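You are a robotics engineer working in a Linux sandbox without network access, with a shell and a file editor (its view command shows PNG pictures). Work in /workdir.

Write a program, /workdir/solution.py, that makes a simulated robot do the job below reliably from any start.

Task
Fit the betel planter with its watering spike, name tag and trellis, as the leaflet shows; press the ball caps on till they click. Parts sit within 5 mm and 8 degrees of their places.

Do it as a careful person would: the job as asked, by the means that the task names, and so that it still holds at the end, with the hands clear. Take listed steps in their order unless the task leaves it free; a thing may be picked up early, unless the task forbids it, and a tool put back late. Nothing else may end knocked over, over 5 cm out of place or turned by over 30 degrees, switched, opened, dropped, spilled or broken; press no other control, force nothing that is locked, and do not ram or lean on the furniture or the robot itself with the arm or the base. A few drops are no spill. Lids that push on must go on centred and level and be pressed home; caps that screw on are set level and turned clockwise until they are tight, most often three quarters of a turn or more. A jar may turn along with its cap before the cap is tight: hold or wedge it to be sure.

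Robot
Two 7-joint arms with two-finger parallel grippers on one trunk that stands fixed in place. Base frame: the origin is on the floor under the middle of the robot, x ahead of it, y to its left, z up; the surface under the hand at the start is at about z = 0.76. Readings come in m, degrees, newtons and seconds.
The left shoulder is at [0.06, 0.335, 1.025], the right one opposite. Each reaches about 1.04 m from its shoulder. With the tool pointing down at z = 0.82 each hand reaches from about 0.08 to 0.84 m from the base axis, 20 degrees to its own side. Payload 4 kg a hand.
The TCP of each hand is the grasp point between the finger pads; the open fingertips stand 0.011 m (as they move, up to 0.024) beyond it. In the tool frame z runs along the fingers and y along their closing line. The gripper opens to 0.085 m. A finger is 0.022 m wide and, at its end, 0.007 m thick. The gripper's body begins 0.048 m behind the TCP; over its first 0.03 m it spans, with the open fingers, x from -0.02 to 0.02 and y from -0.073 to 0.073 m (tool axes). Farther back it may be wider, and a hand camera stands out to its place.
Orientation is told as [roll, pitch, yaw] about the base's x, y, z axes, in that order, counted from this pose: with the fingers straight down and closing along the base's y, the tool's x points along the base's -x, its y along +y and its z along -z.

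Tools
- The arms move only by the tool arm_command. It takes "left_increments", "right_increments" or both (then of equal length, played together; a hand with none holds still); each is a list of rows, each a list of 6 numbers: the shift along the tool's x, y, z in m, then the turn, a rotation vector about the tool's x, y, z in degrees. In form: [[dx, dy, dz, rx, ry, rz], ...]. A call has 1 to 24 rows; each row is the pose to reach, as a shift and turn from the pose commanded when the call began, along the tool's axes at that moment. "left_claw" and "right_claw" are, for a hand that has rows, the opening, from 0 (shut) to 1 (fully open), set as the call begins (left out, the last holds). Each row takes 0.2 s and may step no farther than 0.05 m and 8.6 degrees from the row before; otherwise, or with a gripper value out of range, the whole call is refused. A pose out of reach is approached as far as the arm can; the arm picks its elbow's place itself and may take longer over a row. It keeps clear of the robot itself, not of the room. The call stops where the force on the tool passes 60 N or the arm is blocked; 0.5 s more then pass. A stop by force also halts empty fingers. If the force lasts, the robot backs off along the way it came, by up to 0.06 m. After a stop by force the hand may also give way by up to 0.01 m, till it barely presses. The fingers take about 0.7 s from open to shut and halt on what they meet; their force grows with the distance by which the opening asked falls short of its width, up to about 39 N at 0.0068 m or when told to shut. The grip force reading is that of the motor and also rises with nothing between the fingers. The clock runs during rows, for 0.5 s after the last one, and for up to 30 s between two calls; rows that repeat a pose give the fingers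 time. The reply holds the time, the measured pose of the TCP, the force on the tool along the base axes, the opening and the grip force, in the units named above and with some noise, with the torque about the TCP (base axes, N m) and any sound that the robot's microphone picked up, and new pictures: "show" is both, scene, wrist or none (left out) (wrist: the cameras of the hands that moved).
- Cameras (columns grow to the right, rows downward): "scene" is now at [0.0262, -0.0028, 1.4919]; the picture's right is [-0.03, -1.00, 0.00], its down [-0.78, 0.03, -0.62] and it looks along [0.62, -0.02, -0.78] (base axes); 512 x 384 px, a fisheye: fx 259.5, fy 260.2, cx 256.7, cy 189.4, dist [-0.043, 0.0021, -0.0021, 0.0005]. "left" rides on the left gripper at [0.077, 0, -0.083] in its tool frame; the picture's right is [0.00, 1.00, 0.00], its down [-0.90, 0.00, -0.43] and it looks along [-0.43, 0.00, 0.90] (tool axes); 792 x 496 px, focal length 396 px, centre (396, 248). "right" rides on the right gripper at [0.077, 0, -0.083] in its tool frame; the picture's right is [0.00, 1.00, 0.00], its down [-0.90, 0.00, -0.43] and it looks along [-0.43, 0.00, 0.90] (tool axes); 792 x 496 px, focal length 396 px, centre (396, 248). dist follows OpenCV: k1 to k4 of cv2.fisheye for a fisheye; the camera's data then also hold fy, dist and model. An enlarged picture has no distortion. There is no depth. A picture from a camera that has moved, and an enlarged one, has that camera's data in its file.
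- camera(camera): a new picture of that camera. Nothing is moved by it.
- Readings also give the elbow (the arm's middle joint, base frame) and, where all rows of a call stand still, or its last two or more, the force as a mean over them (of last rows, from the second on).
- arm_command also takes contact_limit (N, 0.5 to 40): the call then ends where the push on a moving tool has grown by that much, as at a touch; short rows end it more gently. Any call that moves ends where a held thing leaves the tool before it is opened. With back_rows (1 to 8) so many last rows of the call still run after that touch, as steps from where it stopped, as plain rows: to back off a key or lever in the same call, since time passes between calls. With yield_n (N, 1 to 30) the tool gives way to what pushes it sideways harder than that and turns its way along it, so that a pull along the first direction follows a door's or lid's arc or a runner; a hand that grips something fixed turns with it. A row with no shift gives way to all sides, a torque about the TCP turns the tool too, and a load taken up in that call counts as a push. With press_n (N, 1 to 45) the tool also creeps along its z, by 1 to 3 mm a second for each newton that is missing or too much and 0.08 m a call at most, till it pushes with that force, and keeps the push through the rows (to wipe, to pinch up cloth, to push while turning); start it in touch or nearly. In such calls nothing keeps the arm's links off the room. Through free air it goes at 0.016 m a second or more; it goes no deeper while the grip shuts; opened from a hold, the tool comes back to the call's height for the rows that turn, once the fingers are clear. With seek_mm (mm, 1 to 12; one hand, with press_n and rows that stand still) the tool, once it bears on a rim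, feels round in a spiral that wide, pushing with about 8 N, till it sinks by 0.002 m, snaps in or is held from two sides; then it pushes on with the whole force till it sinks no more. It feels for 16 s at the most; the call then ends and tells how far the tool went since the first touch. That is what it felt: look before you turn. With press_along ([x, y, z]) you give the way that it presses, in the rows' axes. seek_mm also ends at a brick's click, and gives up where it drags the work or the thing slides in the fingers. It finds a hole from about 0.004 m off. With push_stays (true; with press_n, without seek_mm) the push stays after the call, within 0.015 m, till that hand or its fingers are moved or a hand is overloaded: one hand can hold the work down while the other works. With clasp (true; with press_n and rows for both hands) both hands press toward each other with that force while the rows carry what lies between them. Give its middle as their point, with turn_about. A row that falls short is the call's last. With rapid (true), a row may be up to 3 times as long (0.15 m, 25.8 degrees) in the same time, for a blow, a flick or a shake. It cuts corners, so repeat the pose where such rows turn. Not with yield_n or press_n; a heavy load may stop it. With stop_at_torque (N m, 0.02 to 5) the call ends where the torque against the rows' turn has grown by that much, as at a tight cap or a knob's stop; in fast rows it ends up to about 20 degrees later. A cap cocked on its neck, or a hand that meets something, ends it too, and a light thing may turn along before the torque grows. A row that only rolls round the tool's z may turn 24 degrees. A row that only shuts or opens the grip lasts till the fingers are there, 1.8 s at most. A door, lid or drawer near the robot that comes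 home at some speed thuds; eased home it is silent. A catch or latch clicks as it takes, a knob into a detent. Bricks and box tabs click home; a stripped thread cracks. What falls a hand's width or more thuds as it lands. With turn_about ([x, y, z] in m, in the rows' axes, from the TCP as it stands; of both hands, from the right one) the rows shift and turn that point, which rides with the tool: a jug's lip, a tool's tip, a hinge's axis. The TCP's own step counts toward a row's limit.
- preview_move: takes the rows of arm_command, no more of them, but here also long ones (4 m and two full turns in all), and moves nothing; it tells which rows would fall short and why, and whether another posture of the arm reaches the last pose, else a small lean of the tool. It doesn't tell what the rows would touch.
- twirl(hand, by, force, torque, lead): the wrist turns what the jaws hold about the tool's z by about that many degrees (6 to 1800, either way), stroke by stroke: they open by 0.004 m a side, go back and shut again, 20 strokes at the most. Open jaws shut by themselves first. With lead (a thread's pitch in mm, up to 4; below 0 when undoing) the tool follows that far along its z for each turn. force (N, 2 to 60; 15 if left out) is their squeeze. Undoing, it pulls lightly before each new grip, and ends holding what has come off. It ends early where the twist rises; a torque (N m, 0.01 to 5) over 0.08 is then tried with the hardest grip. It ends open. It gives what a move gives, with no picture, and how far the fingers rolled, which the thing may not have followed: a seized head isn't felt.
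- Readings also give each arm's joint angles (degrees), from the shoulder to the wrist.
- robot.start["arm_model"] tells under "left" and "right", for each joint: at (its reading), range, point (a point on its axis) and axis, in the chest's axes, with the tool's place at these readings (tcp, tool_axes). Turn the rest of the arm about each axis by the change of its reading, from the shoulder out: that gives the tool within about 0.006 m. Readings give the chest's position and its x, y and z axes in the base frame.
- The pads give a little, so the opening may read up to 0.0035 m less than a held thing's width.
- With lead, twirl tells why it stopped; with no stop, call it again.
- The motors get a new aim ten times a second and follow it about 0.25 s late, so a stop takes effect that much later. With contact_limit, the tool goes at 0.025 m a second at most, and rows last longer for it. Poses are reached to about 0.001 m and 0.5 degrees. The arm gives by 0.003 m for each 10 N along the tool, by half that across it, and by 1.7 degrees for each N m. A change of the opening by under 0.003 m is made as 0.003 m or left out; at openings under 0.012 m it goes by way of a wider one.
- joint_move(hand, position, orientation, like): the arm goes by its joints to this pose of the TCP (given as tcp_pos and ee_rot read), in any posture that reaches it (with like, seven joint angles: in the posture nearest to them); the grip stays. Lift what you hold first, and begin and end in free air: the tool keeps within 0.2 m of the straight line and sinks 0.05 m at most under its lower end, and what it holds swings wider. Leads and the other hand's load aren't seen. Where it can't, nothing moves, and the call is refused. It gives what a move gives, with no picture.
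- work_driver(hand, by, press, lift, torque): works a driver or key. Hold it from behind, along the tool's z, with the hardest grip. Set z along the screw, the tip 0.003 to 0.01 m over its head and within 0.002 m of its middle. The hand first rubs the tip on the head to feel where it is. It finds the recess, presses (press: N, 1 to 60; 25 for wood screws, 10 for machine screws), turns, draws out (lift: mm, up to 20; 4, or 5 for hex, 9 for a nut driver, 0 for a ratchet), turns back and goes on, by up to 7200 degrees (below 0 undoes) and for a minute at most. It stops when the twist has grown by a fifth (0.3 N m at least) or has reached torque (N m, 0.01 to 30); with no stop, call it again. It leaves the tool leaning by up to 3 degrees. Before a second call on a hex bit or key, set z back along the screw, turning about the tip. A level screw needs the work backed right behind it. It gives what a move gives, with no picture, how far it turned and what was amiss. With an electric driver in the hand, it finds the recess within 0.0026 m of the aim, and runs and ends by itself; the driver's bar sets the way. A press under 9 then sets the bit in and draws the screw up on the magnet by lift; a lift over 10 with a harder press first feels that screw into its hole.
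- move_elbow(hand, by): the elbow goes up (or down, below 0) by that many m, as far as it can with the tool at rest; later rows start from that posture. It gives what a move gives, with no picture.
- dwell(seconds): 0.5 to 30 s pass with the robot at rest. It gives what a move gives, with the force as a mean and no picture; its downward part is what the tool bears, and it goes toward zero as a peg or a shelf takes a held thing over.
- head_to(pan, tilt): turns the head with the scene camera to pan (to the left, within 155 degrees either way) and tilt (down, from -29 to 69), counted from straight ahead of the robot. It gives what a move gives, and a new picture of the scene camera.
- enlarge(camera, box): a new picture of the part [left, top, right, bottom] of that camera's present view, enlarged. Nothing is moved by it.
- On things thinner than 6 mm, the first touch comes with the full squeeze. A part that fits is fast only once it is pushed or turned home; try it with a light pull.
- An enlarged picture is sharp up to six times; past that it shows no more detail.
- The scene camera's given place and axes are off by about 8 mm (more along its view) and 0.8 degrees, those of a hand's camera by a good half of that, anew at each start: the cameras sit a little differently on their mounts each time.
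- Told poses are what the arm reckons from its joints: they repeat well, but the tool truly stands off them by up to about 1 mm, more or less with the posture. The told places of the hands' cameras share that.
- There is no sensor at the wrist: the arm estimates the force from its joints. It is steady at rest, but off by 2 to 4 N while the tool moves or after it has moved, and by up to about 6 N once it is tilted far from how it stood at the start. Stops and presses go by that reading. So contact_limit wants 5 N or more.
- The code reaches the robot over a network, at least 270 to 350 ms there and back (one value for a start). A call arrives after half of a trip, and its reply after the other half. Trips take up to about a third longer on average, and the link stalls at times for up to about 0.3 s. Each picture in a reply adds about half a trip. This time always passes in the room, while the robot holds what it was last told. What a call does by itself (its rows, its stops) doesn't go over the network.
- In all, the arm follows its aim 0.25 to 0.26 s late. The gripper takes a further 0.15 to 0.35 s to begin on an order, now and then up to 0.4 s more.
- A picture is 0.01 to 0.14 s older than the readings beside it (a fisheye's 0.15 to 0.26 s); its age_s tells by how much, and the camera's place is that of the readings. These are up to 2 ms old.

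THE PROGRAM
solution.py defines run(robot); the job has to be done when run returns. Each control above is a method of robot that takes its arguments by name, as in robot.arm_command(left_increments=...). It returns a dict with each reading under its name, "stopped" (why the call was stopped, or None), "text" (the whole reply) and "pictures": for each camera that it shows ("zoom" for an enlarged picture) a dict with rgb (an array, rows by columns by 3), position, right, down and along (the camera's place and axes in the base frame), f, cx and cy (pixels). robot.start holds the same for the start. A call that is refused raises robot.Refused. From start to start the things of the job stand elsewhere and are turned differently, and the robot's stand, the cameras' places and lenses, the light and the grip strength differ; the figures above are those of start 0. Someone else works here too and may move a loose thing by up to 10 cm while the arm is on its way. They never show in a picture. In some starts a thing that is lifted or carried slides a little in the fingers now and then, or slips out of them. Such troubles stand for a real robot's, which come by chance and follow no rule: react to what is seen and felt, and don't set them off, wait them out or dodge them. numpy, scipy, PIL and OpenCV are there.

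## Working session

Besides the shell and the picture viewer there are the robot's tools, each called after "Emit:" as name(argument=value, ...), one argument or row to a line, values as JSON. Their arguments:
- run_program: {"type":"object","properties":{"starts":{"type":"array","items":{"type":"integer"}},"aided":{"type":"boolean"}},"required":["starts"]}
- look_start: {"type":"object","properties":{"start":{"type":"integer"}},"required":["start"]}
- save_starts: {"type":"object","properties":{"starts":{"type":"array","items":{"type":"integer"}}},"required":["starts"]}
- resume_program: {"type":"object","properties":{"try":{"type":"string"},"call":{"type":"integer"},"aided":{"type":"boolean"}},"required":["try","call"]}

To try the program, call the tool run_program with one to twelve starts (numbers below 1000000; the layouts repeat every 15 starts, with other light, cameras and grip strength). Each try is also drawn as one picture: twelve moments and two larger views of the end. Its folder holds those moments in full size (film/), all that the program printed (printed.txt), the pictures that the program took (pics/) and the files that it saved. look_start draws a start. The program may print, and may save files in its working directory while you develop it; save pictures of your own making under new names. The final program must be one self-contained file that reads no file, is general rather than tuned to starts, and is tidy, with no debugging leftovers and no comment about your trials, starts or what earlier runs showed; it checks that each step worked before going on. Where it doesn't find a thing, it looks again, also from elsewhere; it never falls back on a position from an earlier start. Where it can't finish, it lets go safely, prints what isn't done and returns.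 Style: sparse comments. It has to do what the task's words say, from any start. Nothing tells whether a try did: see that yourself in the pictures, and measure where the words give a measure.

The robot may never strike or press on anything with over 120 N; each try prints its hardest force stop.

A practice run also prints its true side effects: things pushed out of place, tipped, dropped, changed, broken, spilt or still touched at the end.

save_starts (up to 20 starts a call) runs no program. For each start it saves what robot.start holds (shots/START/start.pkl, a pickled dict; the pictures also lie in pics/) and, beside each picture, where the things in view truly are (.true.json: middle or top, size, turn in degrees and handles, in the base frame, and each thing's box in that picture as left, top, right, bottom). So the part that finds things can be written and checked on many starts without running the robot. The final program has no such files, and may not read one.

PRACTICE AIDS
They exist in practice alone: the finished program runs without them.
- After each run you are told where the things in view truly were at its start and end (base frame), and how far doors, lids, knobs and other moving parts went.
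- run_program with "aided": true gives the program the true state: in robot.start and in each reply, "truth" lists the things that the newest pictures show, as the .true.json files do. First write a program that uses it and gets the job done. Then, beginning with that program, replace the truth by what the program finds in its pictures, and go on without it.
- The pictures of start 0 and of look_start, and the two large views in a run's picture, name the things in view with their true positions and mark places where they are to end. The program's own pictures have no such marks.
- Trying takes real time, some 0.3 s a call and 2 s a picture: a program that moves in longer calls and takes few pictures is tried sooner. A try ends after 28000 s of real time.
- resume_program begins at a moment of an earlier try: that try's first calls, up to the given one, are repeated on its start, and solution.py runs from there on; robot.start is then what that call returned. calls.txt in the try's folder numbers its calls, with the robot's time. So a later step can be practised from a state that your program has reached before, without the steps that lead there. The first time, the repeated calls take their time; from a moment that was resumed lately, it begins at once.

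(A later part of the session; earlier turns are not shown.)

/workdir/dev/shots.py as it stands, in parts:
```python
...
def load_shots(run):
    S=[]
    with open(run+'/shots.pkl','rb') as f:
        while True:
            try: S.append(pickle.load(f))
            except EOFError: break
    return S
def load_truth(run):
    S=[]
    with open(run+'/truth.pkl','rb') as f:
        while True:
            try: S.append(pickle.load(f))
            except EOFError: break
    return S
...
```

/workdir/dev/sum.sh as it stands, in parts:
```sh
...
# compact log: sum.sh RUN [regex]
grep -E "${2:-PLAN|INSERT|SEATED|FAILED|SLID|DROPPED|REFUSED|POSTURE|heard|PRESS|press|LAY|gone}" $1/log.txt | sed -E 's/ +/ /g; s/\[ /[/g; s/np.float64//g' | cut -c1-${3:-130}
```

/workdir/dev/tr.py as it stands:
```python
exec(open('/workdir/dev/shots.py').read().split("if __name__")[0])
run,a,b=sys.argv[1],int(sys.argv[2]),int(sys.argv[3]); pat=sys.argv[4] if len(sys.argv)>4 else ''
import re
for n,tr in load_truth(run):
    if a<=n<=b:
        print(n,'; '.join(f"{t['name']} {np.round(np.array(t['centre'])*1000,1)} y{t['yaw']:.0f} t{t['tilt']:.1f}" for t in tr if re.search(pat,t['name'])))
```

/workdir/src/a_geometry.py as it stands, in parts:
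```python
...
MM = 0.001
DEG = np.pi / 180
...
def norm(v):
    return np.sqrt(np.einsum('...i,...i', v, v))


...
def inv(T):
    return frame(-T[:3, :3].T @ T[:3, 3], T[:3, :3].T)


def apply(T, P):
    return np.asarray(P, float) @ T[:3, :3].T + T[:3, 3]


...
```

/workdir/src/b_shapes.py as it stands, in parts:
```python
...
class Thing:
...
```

```bash
cd /workdir && sed -n '/^\[245/,/^\[288/p' runs/019_start3/log.txt | sed -E 's/ +/ /g; s/\[ /[/g; s/np.float64//g' | cut -c1-150 | grep -v travel; python dev/tr.py runs/019_start3 250 290 'cap' | awk 'NR%2==1'; python dev/shots.py runs/019_start3 250 272 take,held,seated 0.04
```

```text
[245 476s] SEATED rung 0.9 1.14 0.94
[245 476s] PLAN cap 4.47 left tilt 60.0 at [-18. 0. 25.] tool [0.55 0.2 -0.81]
[249 488s] sights [12. -33. -0.] [-12. 33. 0.]
[254 498s] before taking 0.91 [-0.07 1.77 0.58]
[256 500s] before taking 0.86 [0.09 1.72 0.52]
[258 506s] gap 22.8 22.6
[260 508s] in hand 0.79 [-0.28 0.67 -0.02] [0.04 0.08 0.07]
[260 508s] place [0.59 -0.64 -0.5 ] (0, 0) shy 1.5
[260 508s] sights [-1. 53. 0.] [-53. 6. -0.]
[263 517s] in hand 0.63 [-0.17 0.86 0.01] [-0.19 0.06 -0.34]
[263 517s] SLID 0.74 [-1.68 0.38 12.48] [0.09 13.92 0.06]
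[265 520s] in hand 0.74 [0.26 -0.2 0.15] [0.12 -0.02 0.13]
[265 520s] measure short cane 0.75 [-0.75 2.07 -1.08] [0.04 -0.06 0. ]
[267 522s] in hand 0.72 [-0.05 0.07 -0.02] [0.08 0.02 0.08]
[269 525s] in hand 0.74 [-0.06 0.1 -0.02] [0.07 0.02 0.07]
[269 525s] INSERT cap high 2.48 aside 1.1 [0.15 0.32 2.77]
[270 527s] heard: thud
[272 529s] SEATED cap 0.06 1.92 3.07
[272 529s] FAILED the cap does not sit in its place
[279 541s] SEATED cap 0.08 0.18 3.38
[286 557s] find cap 0.75 [717.2 165.4 774.7] t180 True
[286 557s] PLAN cap 5.03 left tilt 80.0 at [-19. 0. 24.] tool [-0.18 0.21 -0.96]
[287 565s] sights [26. 23. 0.] [-26. -23. -0.]
[292 573s] before taking 0.89 [1.06 1.21 0.61]
[294 576s] before taking 0.84 [1.18 1.26 0.63]
[296 581s] gap 22.8 22.6
[298 583s] in hand 0.82 [0.15 0.51 0.24] [-0.09 0.03 -0.53]
[298 583s] place [0.46 -0.87 -0.17] (0, 0) shy 1.5
[298 583s] sights [13. 52. 0.] [-68. 55. -0.]
[301 591s] in hand 0.63 [0.17 0.49 0.17] [-0.12 0.01 -0.68]
[303 594s] in hand 0.73 [0.18 0.44 0.18] [-0.1 0.01 -0.56]
[303 594s] measure short cane 0.59 [0.55 -1. -1.02] [-0.23 0.3 -0. ]
[305 597s] in hand 0.69 [0.19 0.51 0.2 ] [-0.11 0.02 -0.67]
[307 599s] in hand 0.78 [0.18 0.54 0.16] [-0.13 -0.03 -0.7 ]
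[307 599s] INSERT cap high 1.72 aside 1.34 [0.14 0.27 2.26]
[310 604s] SEATED cap 0.78 2.5 1.23
[310 604s] PRESS left 3.77 45 -20
[314 613s] SEATED cap 0.0 0.0 0.0
[314 613s] FAILED the cap is not on its pin
[321 627s] SEATED cap 0.82 1.33 0.46
[321 627s] PRESS left 3.59 45 -20
[324 633s] SEATED cap 0.0 0.0 0.0
[324 633s] FAILED the cap is not on its pin
[331 648s] SEATED cap 0.82 0.99 0.64
[331 648s] PRESS left 3.59 45 -20
[334 655s] SEATED cap 0.0 0.0 0.0
[334 655s] FAILED the cap is not on its pin
[341 669s] SEATED cap 0.82 1.38 0.69
[341 669s] PRESS left 3.59 45 -20
[344 675s] SEATED cap 0.0 0.0 0.0
[344 675s] FAILED the cap is not on its pin
[351 690s] SEATED cap 0.83 0.91 0.71
[351 690s] PRESS left 3.59 45 -20
[354 696s] SEATED cap 0.0 0.0 0.0
[354 696s] FAILED the cap is not on its pin
[361 711s] SEATED cap 0.84 1.99 0.1
[361 711s] PRESS left 3.59 45 -20
[364 717s] SEATED cap 0.0 0.0 0.0
[364 717s] FAILED the cap is not on its pin
[371 731s] SEATED cap 0.85 1.46 0.3
[371 731s] PRESS left 3.59 45 -20
[374 738s] SEATED cap 0.0 0.0 0.0
[374 738s] FAILED the cap is not on its pin
[381 752s] SEATED cap 0.83 1.02 0.36
[381 752s] PRESS left 3.6 45 -20
[384 758s] SEATED cap 0.0 0.0 0.0
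[384 758s] FAILED the cap is not on its pin
[391 773s] SEATED cap 0.83 1.35 0.4
[391 773s] PRESS left 3.59 45 -20
[394 779s] SEATED cap 0.0 0.0 0.0
[394 779s] FAILED the cap is not on its pin
250 ball cap [713. 242. 780.] y145 t96.0; ball cap [610. 252. 780.] y9 t96.0
252 ball cap [713. 242. 780.] y145 t96.0; ball cap [610. 252. 780.] y9 t96.0
254 ball cap [713. 242. 780.] y145 t96.0; ball cap [610. 252. 780.] y9 t96.0
256 ball cap [713. 242. 780.] y145 t96.0; ball cap [610. 252. 780.] y9 t96.0
258 ball cap [713. 243. 780.] y149 t96.0; ball cap [610. 252. 780.] y8 t96.0
260 ball cap [713. 243. 835.] y149 t96.0
262 ball cap [ 836.   62. 1092.] y140 t0.0
264 ball cap [ 784.   15. 1092.] y140 t0.0
266 ball cap [ 833.   14. 1087.] y140 t14.0
268 ball cap [ 833.   14. 1074.] y140 t14.0
270 ball cap [714. 168. 781.] y-82 t115.0
273 
275 
279 
281 
```

View /tmp/s.png

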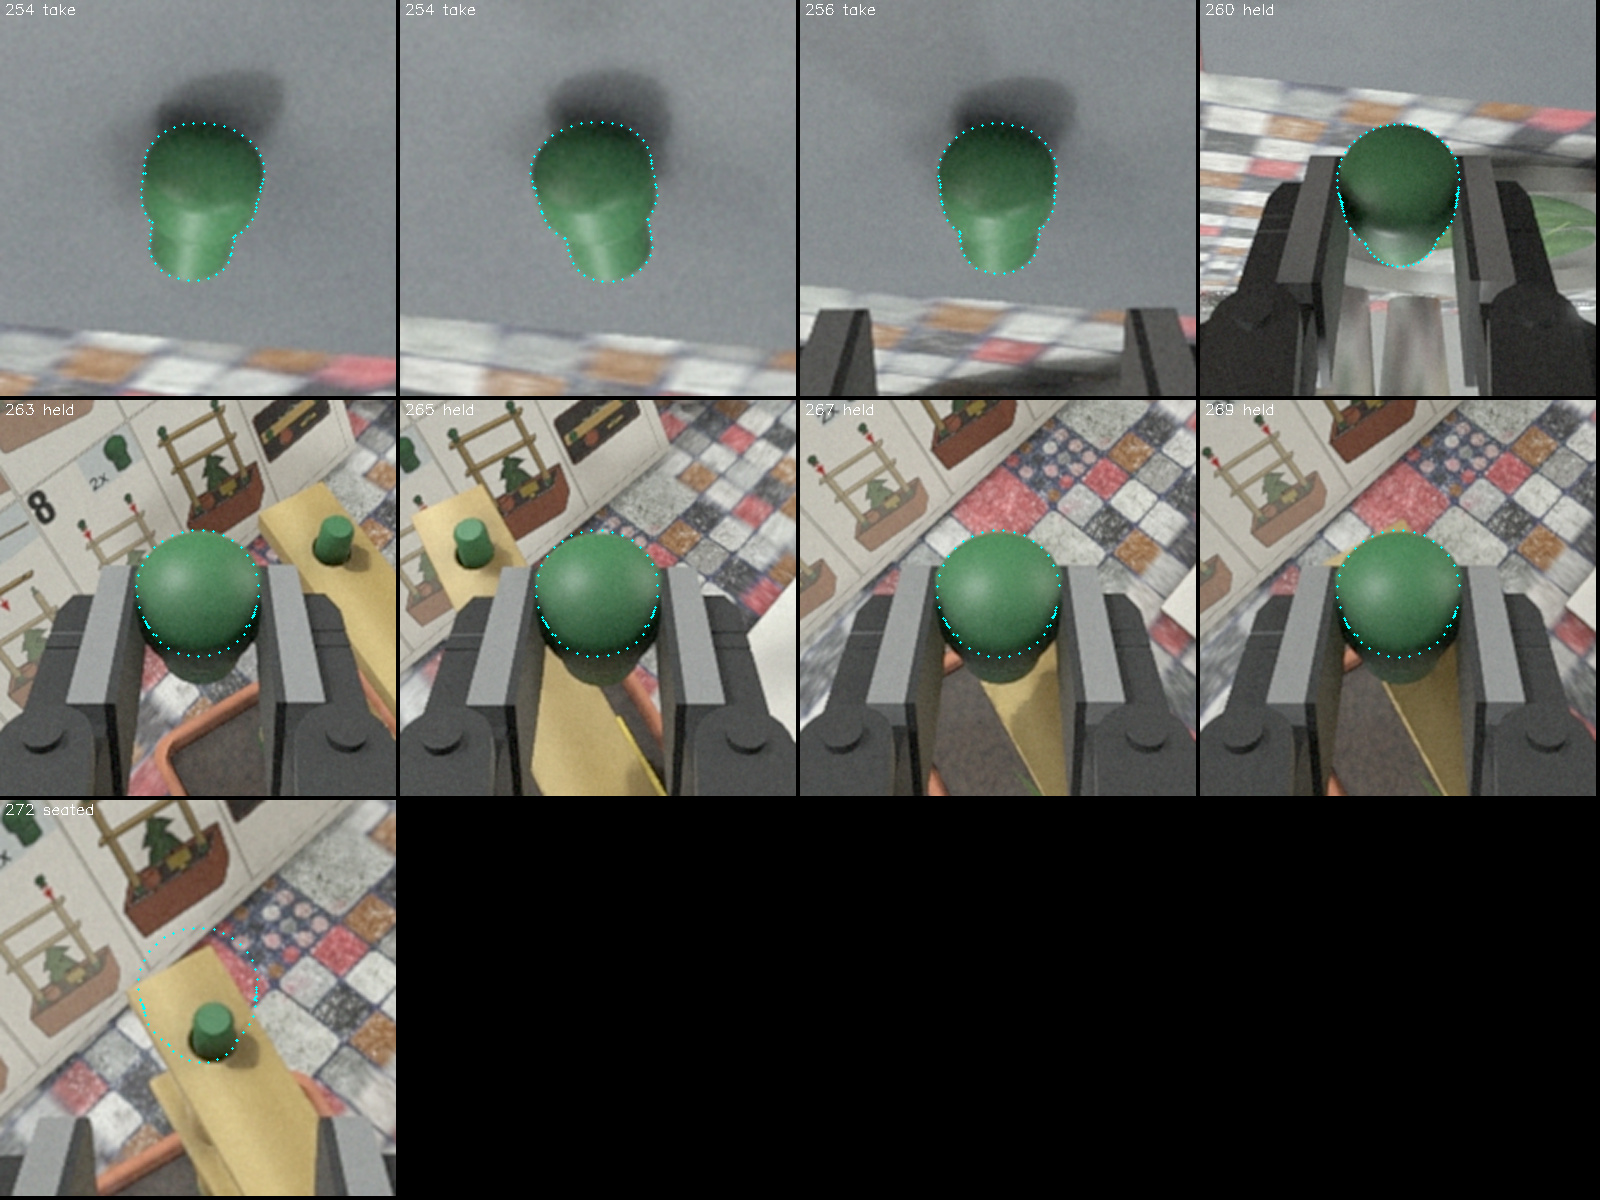

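```bash
cd /workdir && cat > dev/held.py <<'EOF'
# truth of the held part in the hand's frame for every in-hand picture; prints only where it moved or the estimate is off
exec(open('/workdir/dev/shots.py').read().split("if __name__")[0])
NAME={'cap':'ball cap','tag':'tag','spike':'spike','rung':'rung','long cane':'long cane','short cane':'short cane'}
def truth_at(T,call):
    best=None
    for n,tr in T:
        if n==call: best=tr
    return best
if __name__=='__main__':
  for run in sys.argv[1:]:
    T=load_truth(run); last=None; print('==',run)
    for s in load_shots(run):
        if s['name']=='take': last=None
        if s['name']!='held': continue
        tr=truth_at(T,s['call'])
        if not tr: continue
        kind,pose=s['things'][0]; th=Thing(kind,pose)
        c=[t for t in tr if kind.split()[-1] in t['name'] and 'holder' not in t['name'] and 'board' not in t['name']]
        if not c: continue
        t=min(c,key=lambda t:norm(np.array(t['centre'])-th.centre))
        inhand=apply(inv(s['hand']),np.array(t['centre']))/MM
        err=(th.centre-t['centre'])@s['hand'][:3,:3]/MM
        tilt=np.arccos(pose[2,2].clip(-1,1))/DEG
        moved=0 if last is None else norm(inhand-last)
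        if moved>1.8 or norm(err)>2.5 or abs(tilt-t['tilt'])>2.5:
            print(s['call'],kind,'moved',(inhand-last).round(1) if last is not None else '-','est err',err.round(1),'tilt est %.1f true %.0f'%(tilt,t['tilt']))
        last=inhand
EOF
python dev/held.py runs/019_start{2,3,5,13}; python - <<'EOF'
import subprocess
EOF
python dev/shots.py runs/019_start3 170 190 held 0.07 && cp /tmp/s.png /tmp/s1.png; python dev/shots.py runs/019_start13 62 76 held 0.06
```

```text
== runs/019_start2
40 spike moved - est err [ 1.4 -2.8  0.1] tilt est 73.3 true 73
45 spike moved [-0.2  0.5 -0.2] est err [ 1.  -2.7 -0.6] tilt est 0.2 true 0
49 spike moved [-0.6  0.8 -0.4] est err [ 1.3 -2.8 -0.7] tilt est 0.1 true 0
68 tag moved - est err [-0.1 -2.2  2.6] tilt est 0.9 true 1
71 tag moved [0.4 0.9 1.1] est err [-0.4 -2.9  1.6] tilt est 0.5 true 1
73 tag moved [ 0.  -0.8 -1. ] est err [-0.4 -2.3  2.6] tilt est 0.2 true 1
75 tag moved [-0.4  0.1  0.6] est err [ 0.  -2.3  1.9] tilt est 0.2 true 0
77 tag moved [0.6 0.4 0. ] est err [-0.7 -2.8  1.9] tilt est 0.4 true 0
242 cap moved - est err [-2.  -1.1  1. ] tilt est 95.9 true 96
246 cap moved [ 0.6 -0.5  0.2] est err [-2.6 -0.6  0.7] tilt est 0.1 true 0
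248 cap moved [ 0.2 -0.4 -0.7] est err [-2.8 -0.2  1.3] tilt est 0.1 true 0
250 cap moved [-0.4  0.4  0.5] est err [-2.3 -0.5  0.8] tilt est 0.1 true 0
252 cap moved [0.2 0.4 0.4] est err [-2.4 -0.7  0.5] tilt est 0.1 true 0
286 cap moved [ 0.5  0.4 -0.7] est err [-1.8 -1.   1.6] tilt est 0.4 true 1
290 cap moved [ 0.2  0.5 -0.7] est err [-2.5 -1.   1.2] tilt est 0.3 true 1
292 cap moved [-0.2 -0.   0.3] est err [-2.3 -1.   0.8] tilt est 0.2 true 1
== runs/019_start3
178 short cane moved [ 0.4 -0.6  0.2] est err [-5.   0.3  2.5] tilt est 3.7 true 0
210 short cane moved [ 0.3  0.6 -0.1] est err [-1.2 -2.3  0.3] tilt est 1.4 true 1
263 cap moved [0.3 1.  0.1] est err [-5.2 -1.1  8.8] tilt est 13.7 true 0
265 cap moved [ 0.3 -0.2 -0.7] est err [-5.2 -1.   9.7] tilt est 13.7 true 0
267 cap moved [ 0.2 -0.  -0.1] est err [-5.6 -0.8  9.6] tilt est 0.1 true 14
269 cap moved [-0.1 -0.1  0.4] est err [-5.5 -0.6  9.3] tilt est 0.3 true 14
== runs/019_start5
177 rung moved [-1.6  0.6  3.5] est err [ 1.3 -0.3 -2.7] tilt est 0.6 true 1
179 rung moved [-0.1  0.5  0.9] est err [ 1.5 -1.3 -3.5] tilt est 0.6 true 1
181 rung moved [-0.3 -0.2 -0. ] est err [ 1.8 -0.8 -3.5] tilt est 0.6 true 1
183 rung moved [ 0.7  0.1 -0.5] est err [ 1.1 -1.2 -3. ] tilt est 0.4 true 1
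185 rung moved [-0.5 -0.3  0.5] est err [ 1.6 -0.8 -3.4] tilt est 0.1 true 2
287 cap moved [-0.7 -0.2 -0.7] est err [-0.2 -0.3  1. ] tilt est 0.6 true 4
291 cap moved [ 0.9  0.5 -0.2] est err [-2.4  0.2  4.1] tilt est 4.5 true 1
293 cap moved [-0.8 -0.3  0.1] est err [-1.6  0.2  3.9] tilt est 0.2 true 5
== runs/019_start13
66 tag moved - est err [-8.8  1.  -3.2] tilt est 13.0 true 0
69 tag moved [ 0.5  1.  -0.1] est err [-9.5 -0.1 -3.2] tilt est 0.1 true 13
71 tag moved [-0.  -0.7  0.1] est err [-9.3  0.6 -3.2] tilt est 0.3 true 13
73 tag moved [ 0.7 -0.3 -0. ] est err [-2.4  0.9  1.4] tilt est 13.0 true 13
75 tag moved [ 0.3 -0.  -0. ] est err [-2.7  0.9  1.4] tilt est 0.2 true 0
81 tag moved [ 0.7 -0.5 -0.3] est err [-2.8  0.9  1.4] tilt est 0.3 true 0
83 tag moved [-0.3 -0.1 -0.3] est err [-2.4  1.   1.8] tilt est 0.2 true 0
85 tag moved [-0.2 -0.1  0.4] est err [-2.2  1.   1.3] tilt est 0.4 true 0
251 cap moved [-1.3  2.2  0.7] est err [ 2.3 -2.9 -0.8] tilt est 0.5 true 1
253 cap moved [ 0.2 -0.1 -0.2] est err [ 2.1 -2.9 -0.6] tilt est 0.5 true 1
255 cap moved [ 0.1 -0.6  0.6] est err [ 2.  -2.2 -1.2] tilt est 0.2 true 1
257 cap moved [ 0.4  0.2 -0.6] est err [ 1.6 -2.4 -0.6] tilt est 0.5 true 1
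```

View /tmp/s1.png

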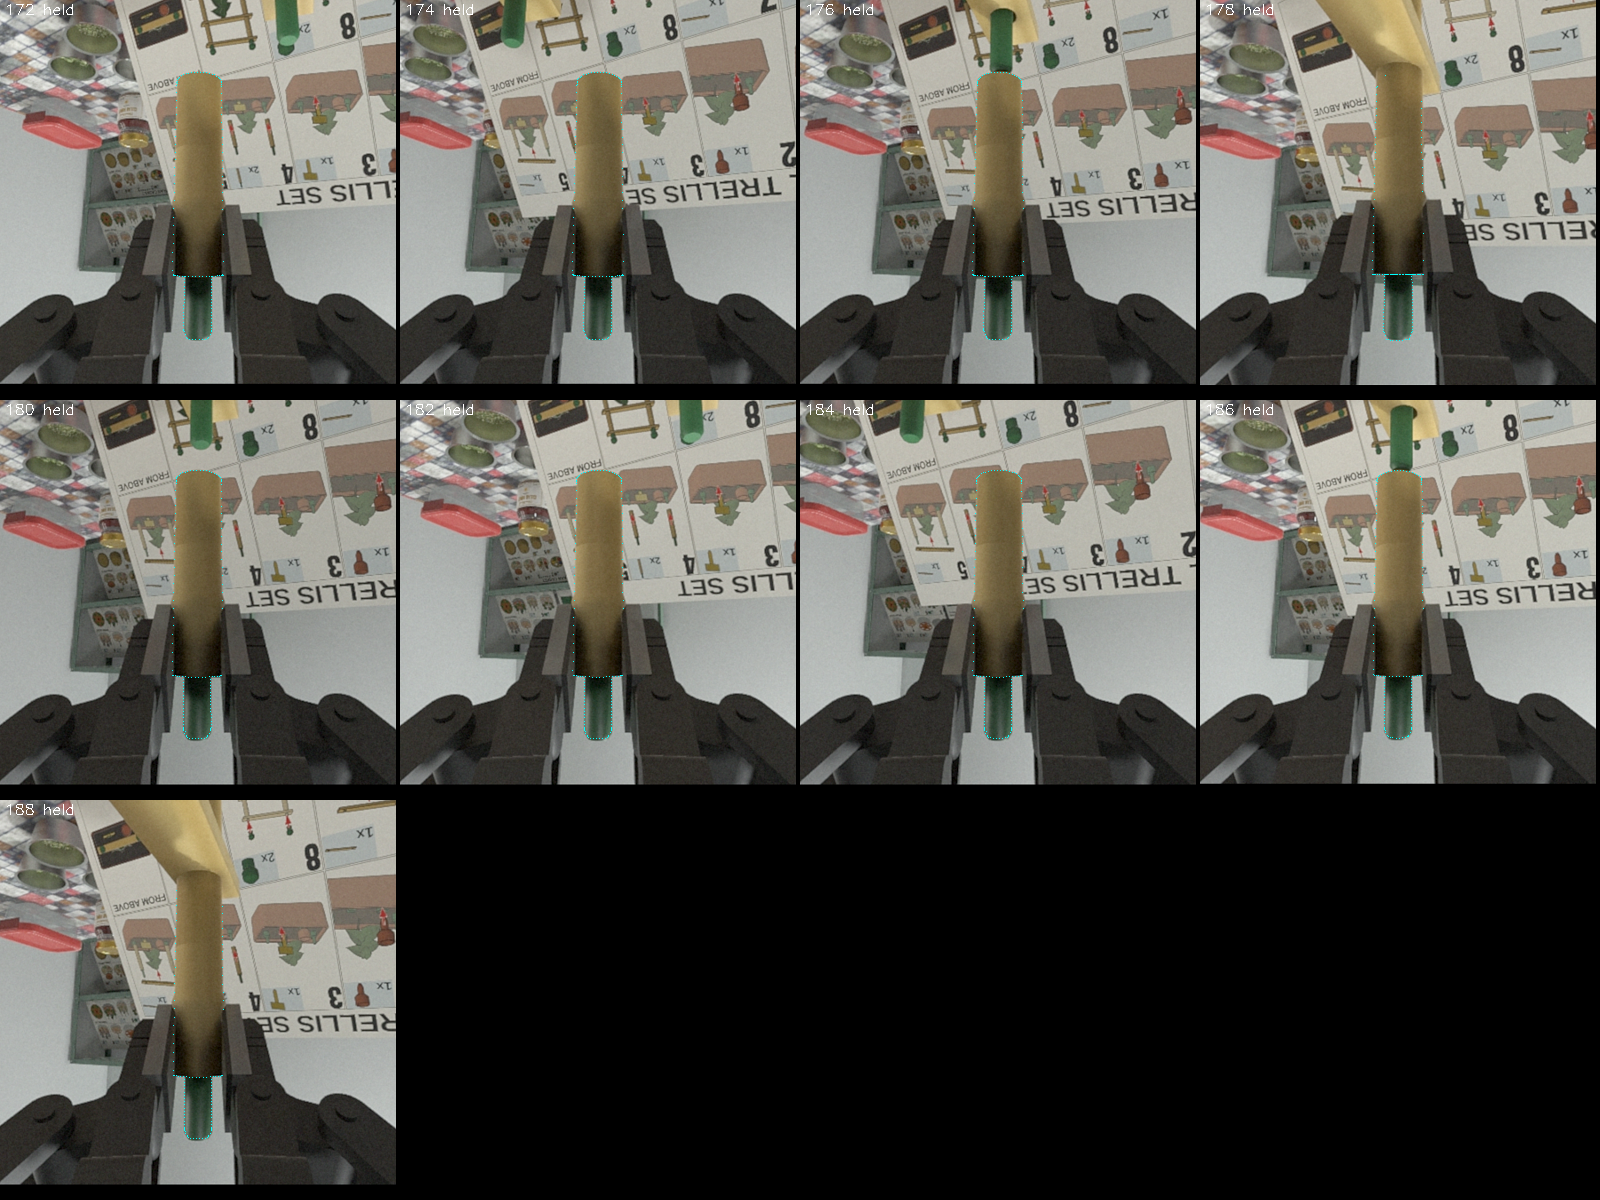

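View /tmp/s.png

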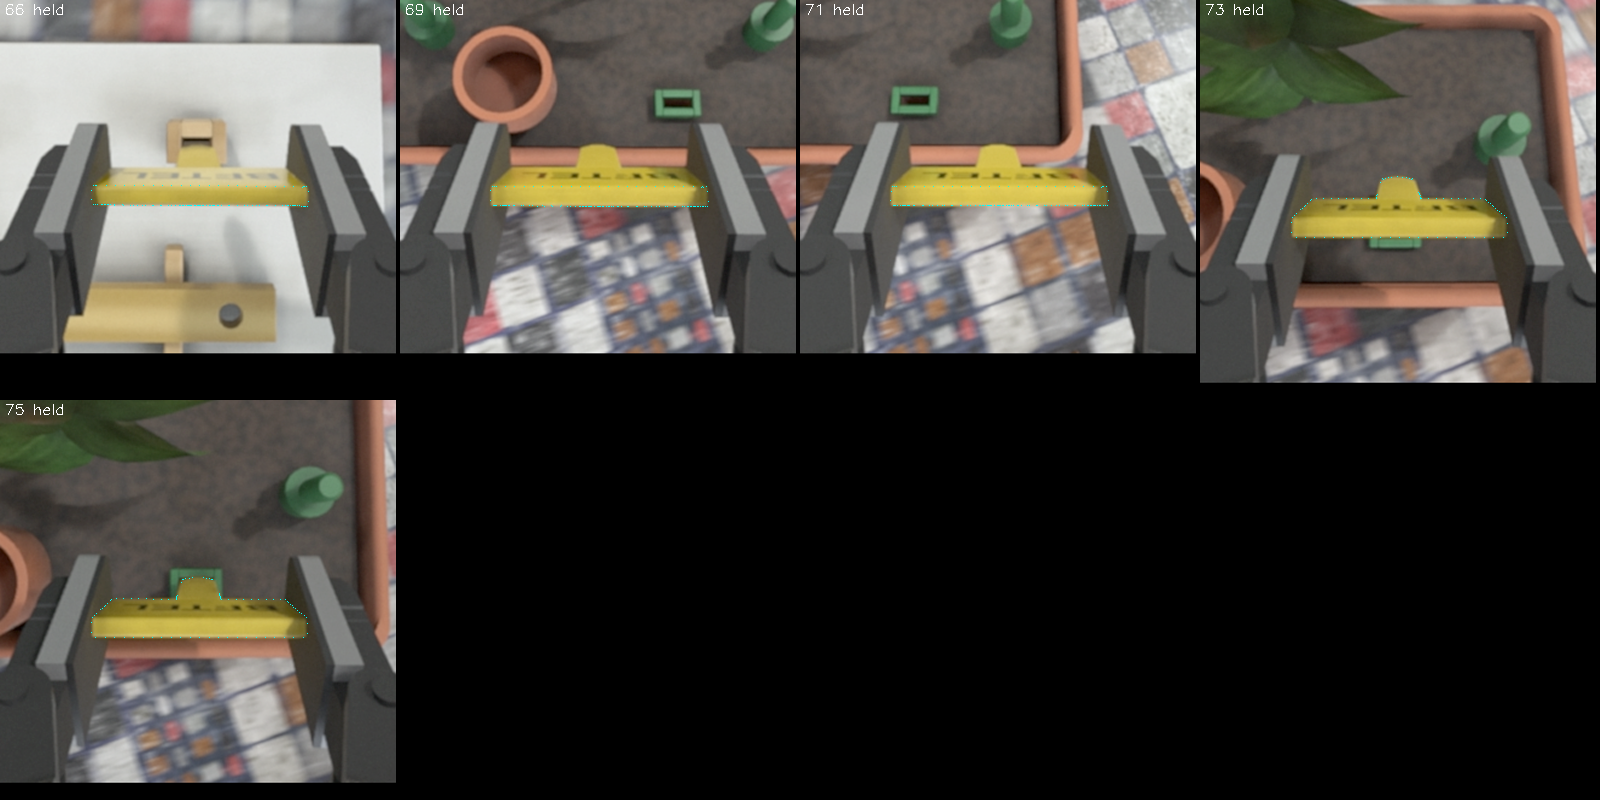

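```bash
cd /workdir && for s in 2 3 5 13; do echo == $s; grep -A2 -E "gap|calibration" runs/019_start$s/log.txt | grep -E "in hand|calibration" | sed -E 's/ +/ /g; s/\[ /[/g' | cut -c1-130 | head -11; done; python dev/shots.py runs/019_start5 170 187 held 0.11; grep -E "^\[1(7|8)[0-9].*(in hand|SLID)" runs/019_start5/log.txt;  python dev/tr.py runs/019_start5 170 187 'rung$|rung '| cut -c1-150 | head -20
```

```text
== 2
[29 70s] calibration [0.54 -0.75 -0.87 1.71 -0.05 -0.19 -4.2 -3.76 -2.37 -5.23 -5.41 2.35 -1.9 ] 0.59 40
[40 113s] in hand 0.86 [0.27 0.81 0.05] [-0.02 -0.07 -0.76]
[68 161s] in hand 0.83 [-0.06 1.38 0.11] [-0.87 -0.2 -0.29]
[93 202s] in hand 0.84 [0.11 1.35 0.04] [-0.74 0.05 -0.28]
[117 238s] in hand 0.81 [0.03 1.1 0.11] [-0.51 -0.04 -0.08]
[140 273s] in hand 0.85 [0.22 -0.38 0.07] [-0.04 0.04 -0. ]
[168 313s] in hand 0.83 [0.19 1.01 0.03] [-0.85 0.14 -0.34]
[191 345s] in hand 0.8 [-0.17 1.19 -0.08] [-0.65 0.05 -0.12]
[214 379s] in hand 0.82 [0.2 -0.39 0.08] [-0.04 -0.01 -0.04]
[242 419s] in hand 0.55 [-0.13 -0.24 0.03] [-0.3 -0.01 0.26]
[284 490s] in hand 0.8 [0.13 0.1 0.12] [0.05 -0.12 0.03]
== 3
[30 76s] calibration [0.06 1.91 1.39 0.91 -2.61 -0.9 3.49 -0.47 0.89 -0.68 -4.76 -0.6 -1.12] 0.44 37
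[41 113s] in hand 0.82 [0.04 -0.06 -0.51] [0.05 0.08 0.03]
[64 153s] in hand 0.86 [-0.36 0.59 -0.3 ] [-0.03 -0.54 0.27]
[89 200s] in hand 0.77 [0.26 -0.05 -0.02] [0.13 0.15 -0.1 ]
[114 240s] in hand 0.82 [0.35 1.12 0.24] [-0.38 0.07 -0.07]
[139 285s] in hand 0.89 [-0.1 1.03 0.03] [-0.08 -0.15 -0.07]
[169 342s] in hand 0.66 [-0.01 0.98 -0.18] [-0.31 0.09 0.34]
[202 397s] in hand 0.79 [0.03 1.33 -0.09] [-0.56 0.15 -0.23]
[227 442s] in hand 0.89 [-0.17 0.13 -0.01] [0.12 -0.25 -0.1 ]
[260 508s] in hand 0.79 [-0.28 0.67 -0.02] [0.04 0.08 0.07]
[298 583s] in hand 0.82 [0.15 0.51 0.24] [-0.09 0.03 -0.53]
== 5
[32 82s] calibration [-0.29 0.29 0.04 1.5 -1.45 4.17 1.75 -3.66 0.78 6.12 -1.41 1.94 -3.02] 0.38 35
[43 119s] in hand 0.77 [-0.14 -0.8 -0.19] [-0.19 0.19 -0.18]
[66 159s] in hand 0.83 [-0.05 -0.64 -0.02] [-0.17 0.05 -0.05]
[124 245s] in hand 0.78 [-0.19 0.36 -0.23] [-0.11 0.09 -0.05]
[147 278s] in hand 0.77 [-0.21 0.28 -0.19] [-0.2 0.02 -0.04]
[174 325s] in hand 0.88 [-0.41 -0.22 0.03] [-0.13 -0.32 -0.04]
[204 380s] in hand 0.75 [-0.09 0.21 -0.28] [-0.12 0.13 0.08]
[228 418s] in hand 0.76 [-0.22 0.65 -0.13] [-0.35 -0. -0.06]
[253 461s] in hand 0.88 [-0.5 -0.51 -0.07] [-0.07 -0.35 -0.05]
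[283 517s] in hand 0.75 [-0.11 0. -0.05] [-0.07 -0. -0.19]
== 13
[31 78s] calibration [-0.19 -1.26 -0.85 3.19 0.73 -1.66 -5.84 -1.45 -1.12 5.29 2.92 2.06 -4.25] 0.5 33
[42 113s] in hand 0.79 [-0.15 0.41 0.05] [-0.86 -0.2 -0.25]
[66 157s] in hand 0.65 [-0.47 -0.8 -0.25] [0.13 -0.06 0.23]
[100 206s] in hand 0.82 [-0.12 -0.24 0.09] [-0.59 -0.18 -0.08]
[123 239s] in hand 0.79 [0.1 -0.25 0.13] [-0.34 -0.04 -0.06]
[146 275s] in hand 0.81 [0.3 -0.79 0.1 ] [-0.09 -0.07 -0.02]
[174 316s] in hand 0.75 [0.08 -0.16 -0.07] [-0.47 0.2 -0.2 ]
[197 350s] in hand 0.69 [-0.32 -0.29 0.04] [-0.58 -0.22 0.03]
[220 381s] in hand 0.82 [-0.03 -0.5 0.06] [-0. -0.05 -0.06]
[248 424s] in hand 0.73 [-0.15 -1.58 0.02] [0.94 0. -0.79]
[174   325s] in hand 0.88 [-0.41 -0.22  0.03] [-0.13 -0.32 -0.04]
[177   334s] in hand 0.84 [-1.13  0.13 -0.  ] [ 0.18 -0.77 -0.37]
[179   336s] in hand 0.86 [-1.09 -0.42  0.04] [ 0.05 -0.79  0.02]
[181   339s] in hand 0.81 [-1.06 -0.15  0.04] [ 0.1  -0.79 -0.19]
[183   342s] in hand 0.85 [-1.06 -0.47  0.04] [-0.07 -0.78 -0.  ]
[185   345s] in hand 0.84 [-1.03 -0.41  0.05] [-0.02 -0.79 -0.02]
[187   349s] in hand 0.48 [-1.01 -0.08 -0.08] [ 0.09 -0.5  -0.15]
[187   349s] SLID 0.84 [-2.09 -0.24  2.8 ] [ 0.01 -1.07 -0.15]
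170 rung [ 548. -192.  782.] y-87 t0.0; rung [ 608. -189.  782.] y-87 t0.0; rung board [ 618. -189.  782.] y-87 t0.0
171 rung [ 548. -192.  782.] y-87 t0.0; rung [ 608. -189.  782.] y-87 t0.0; rung board [ 618. -189.  782.] y-87 t0.0
172 rung [ 548. -192.  782.] y-87 t0.0; rung [ 607. -189.  782.] y-87 t0.0; rung board [ 618. -189.  782.] y-87 t0.0
173 rung [ 548. -192.  782.] y-87 t0.0; rung [ 607. -190.  837.] y-87 t0.0; rung board [ 618. -189.  782.] y-87 t0.0
174 rung [ 548. -192.  782.] y-87 t0.0; rung [ 607. -190.  837.] y-87 t0.0; rung board [ 618. -189.  782.] y-87 t0.0
175 rung [ 548. -192.  782.] y-87 t0.0; rung [ 607.    1. 1168.] y-126 t8.0
176 rung [ 548. -192.  782.] y-87 t0.0; rung [ 688.  136. 1012.] y-145 t1.0; rung board [ 618. -189.  782.] y-87 t0.0
177 rung [ 548. -192.  782.] y-87 t0.0; rung [ 688.  136. 1012.] y-145 t1.0; rung board [ 618. -189.  782.] y-87 t0.0
178 rung [ 548. -192.  782.] y-87 t0.0; rung [ 728.   78. 1011.] y-145 t1.0; rung board [ 618. -189.  782.] y-87 t0.0
179 rung [ 548. -192.  782.] y-87 t0.0; rung [ 728.   78. 1011.] y-145 t1.0; rung board [ 618. -189.  782.] y-87 t0.0
180 rung [ 548. -192.  782.] y-87 t0.0; rung [ 622.   91. 1011.] y-145 t1.0; rung board [ 618. -189.  782.] y-87 t0.0
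181 rung [ 548. -192.  782.] y-87 t0.0; rung [ 622.   91. 1011.] y-145 t1.0; rung board [ 618. -189.  782.] y-87 t0.0
182 rung [ 548. -192.  782.] y-87 t0.0; rung [ 662.   34. 1051.] y-145 t1.0; rung board [ 618. -189.  782.] y-87 t0.0
183 rung [ 548. -192.  782.] y-87 t0.0; rung [ 662.   34. 1051.] y-145 t1.0; rung board [ 618. -189.  782.] y-87 t0.0
184 rung [ 548. -192.  782.] y-87 t0.0; rung [708. 108. 999.] y-146 t2.0; rung board [ 618. -189.  782.] y-87 t0.0
185 rung [ 548. -192.  782.] y-87 t0.0; rung [708. 108. 999.] y-146 t2.0; rung board [ 618. -189.  782.] y-87 t0.0
186 rung [ 548. -192.  782.] y-87 t0.0; rung [708. 108. 964.] y-146 t0.0; rung board [ 618. -189.  782.] y-87 t0.0
187 rung [ 548. -192.  782.] y-87 t0.0; rung [708. 108. 964.] y-146 t0.0; rung board [ 618. -189.  782.] y-87 t0.0
```

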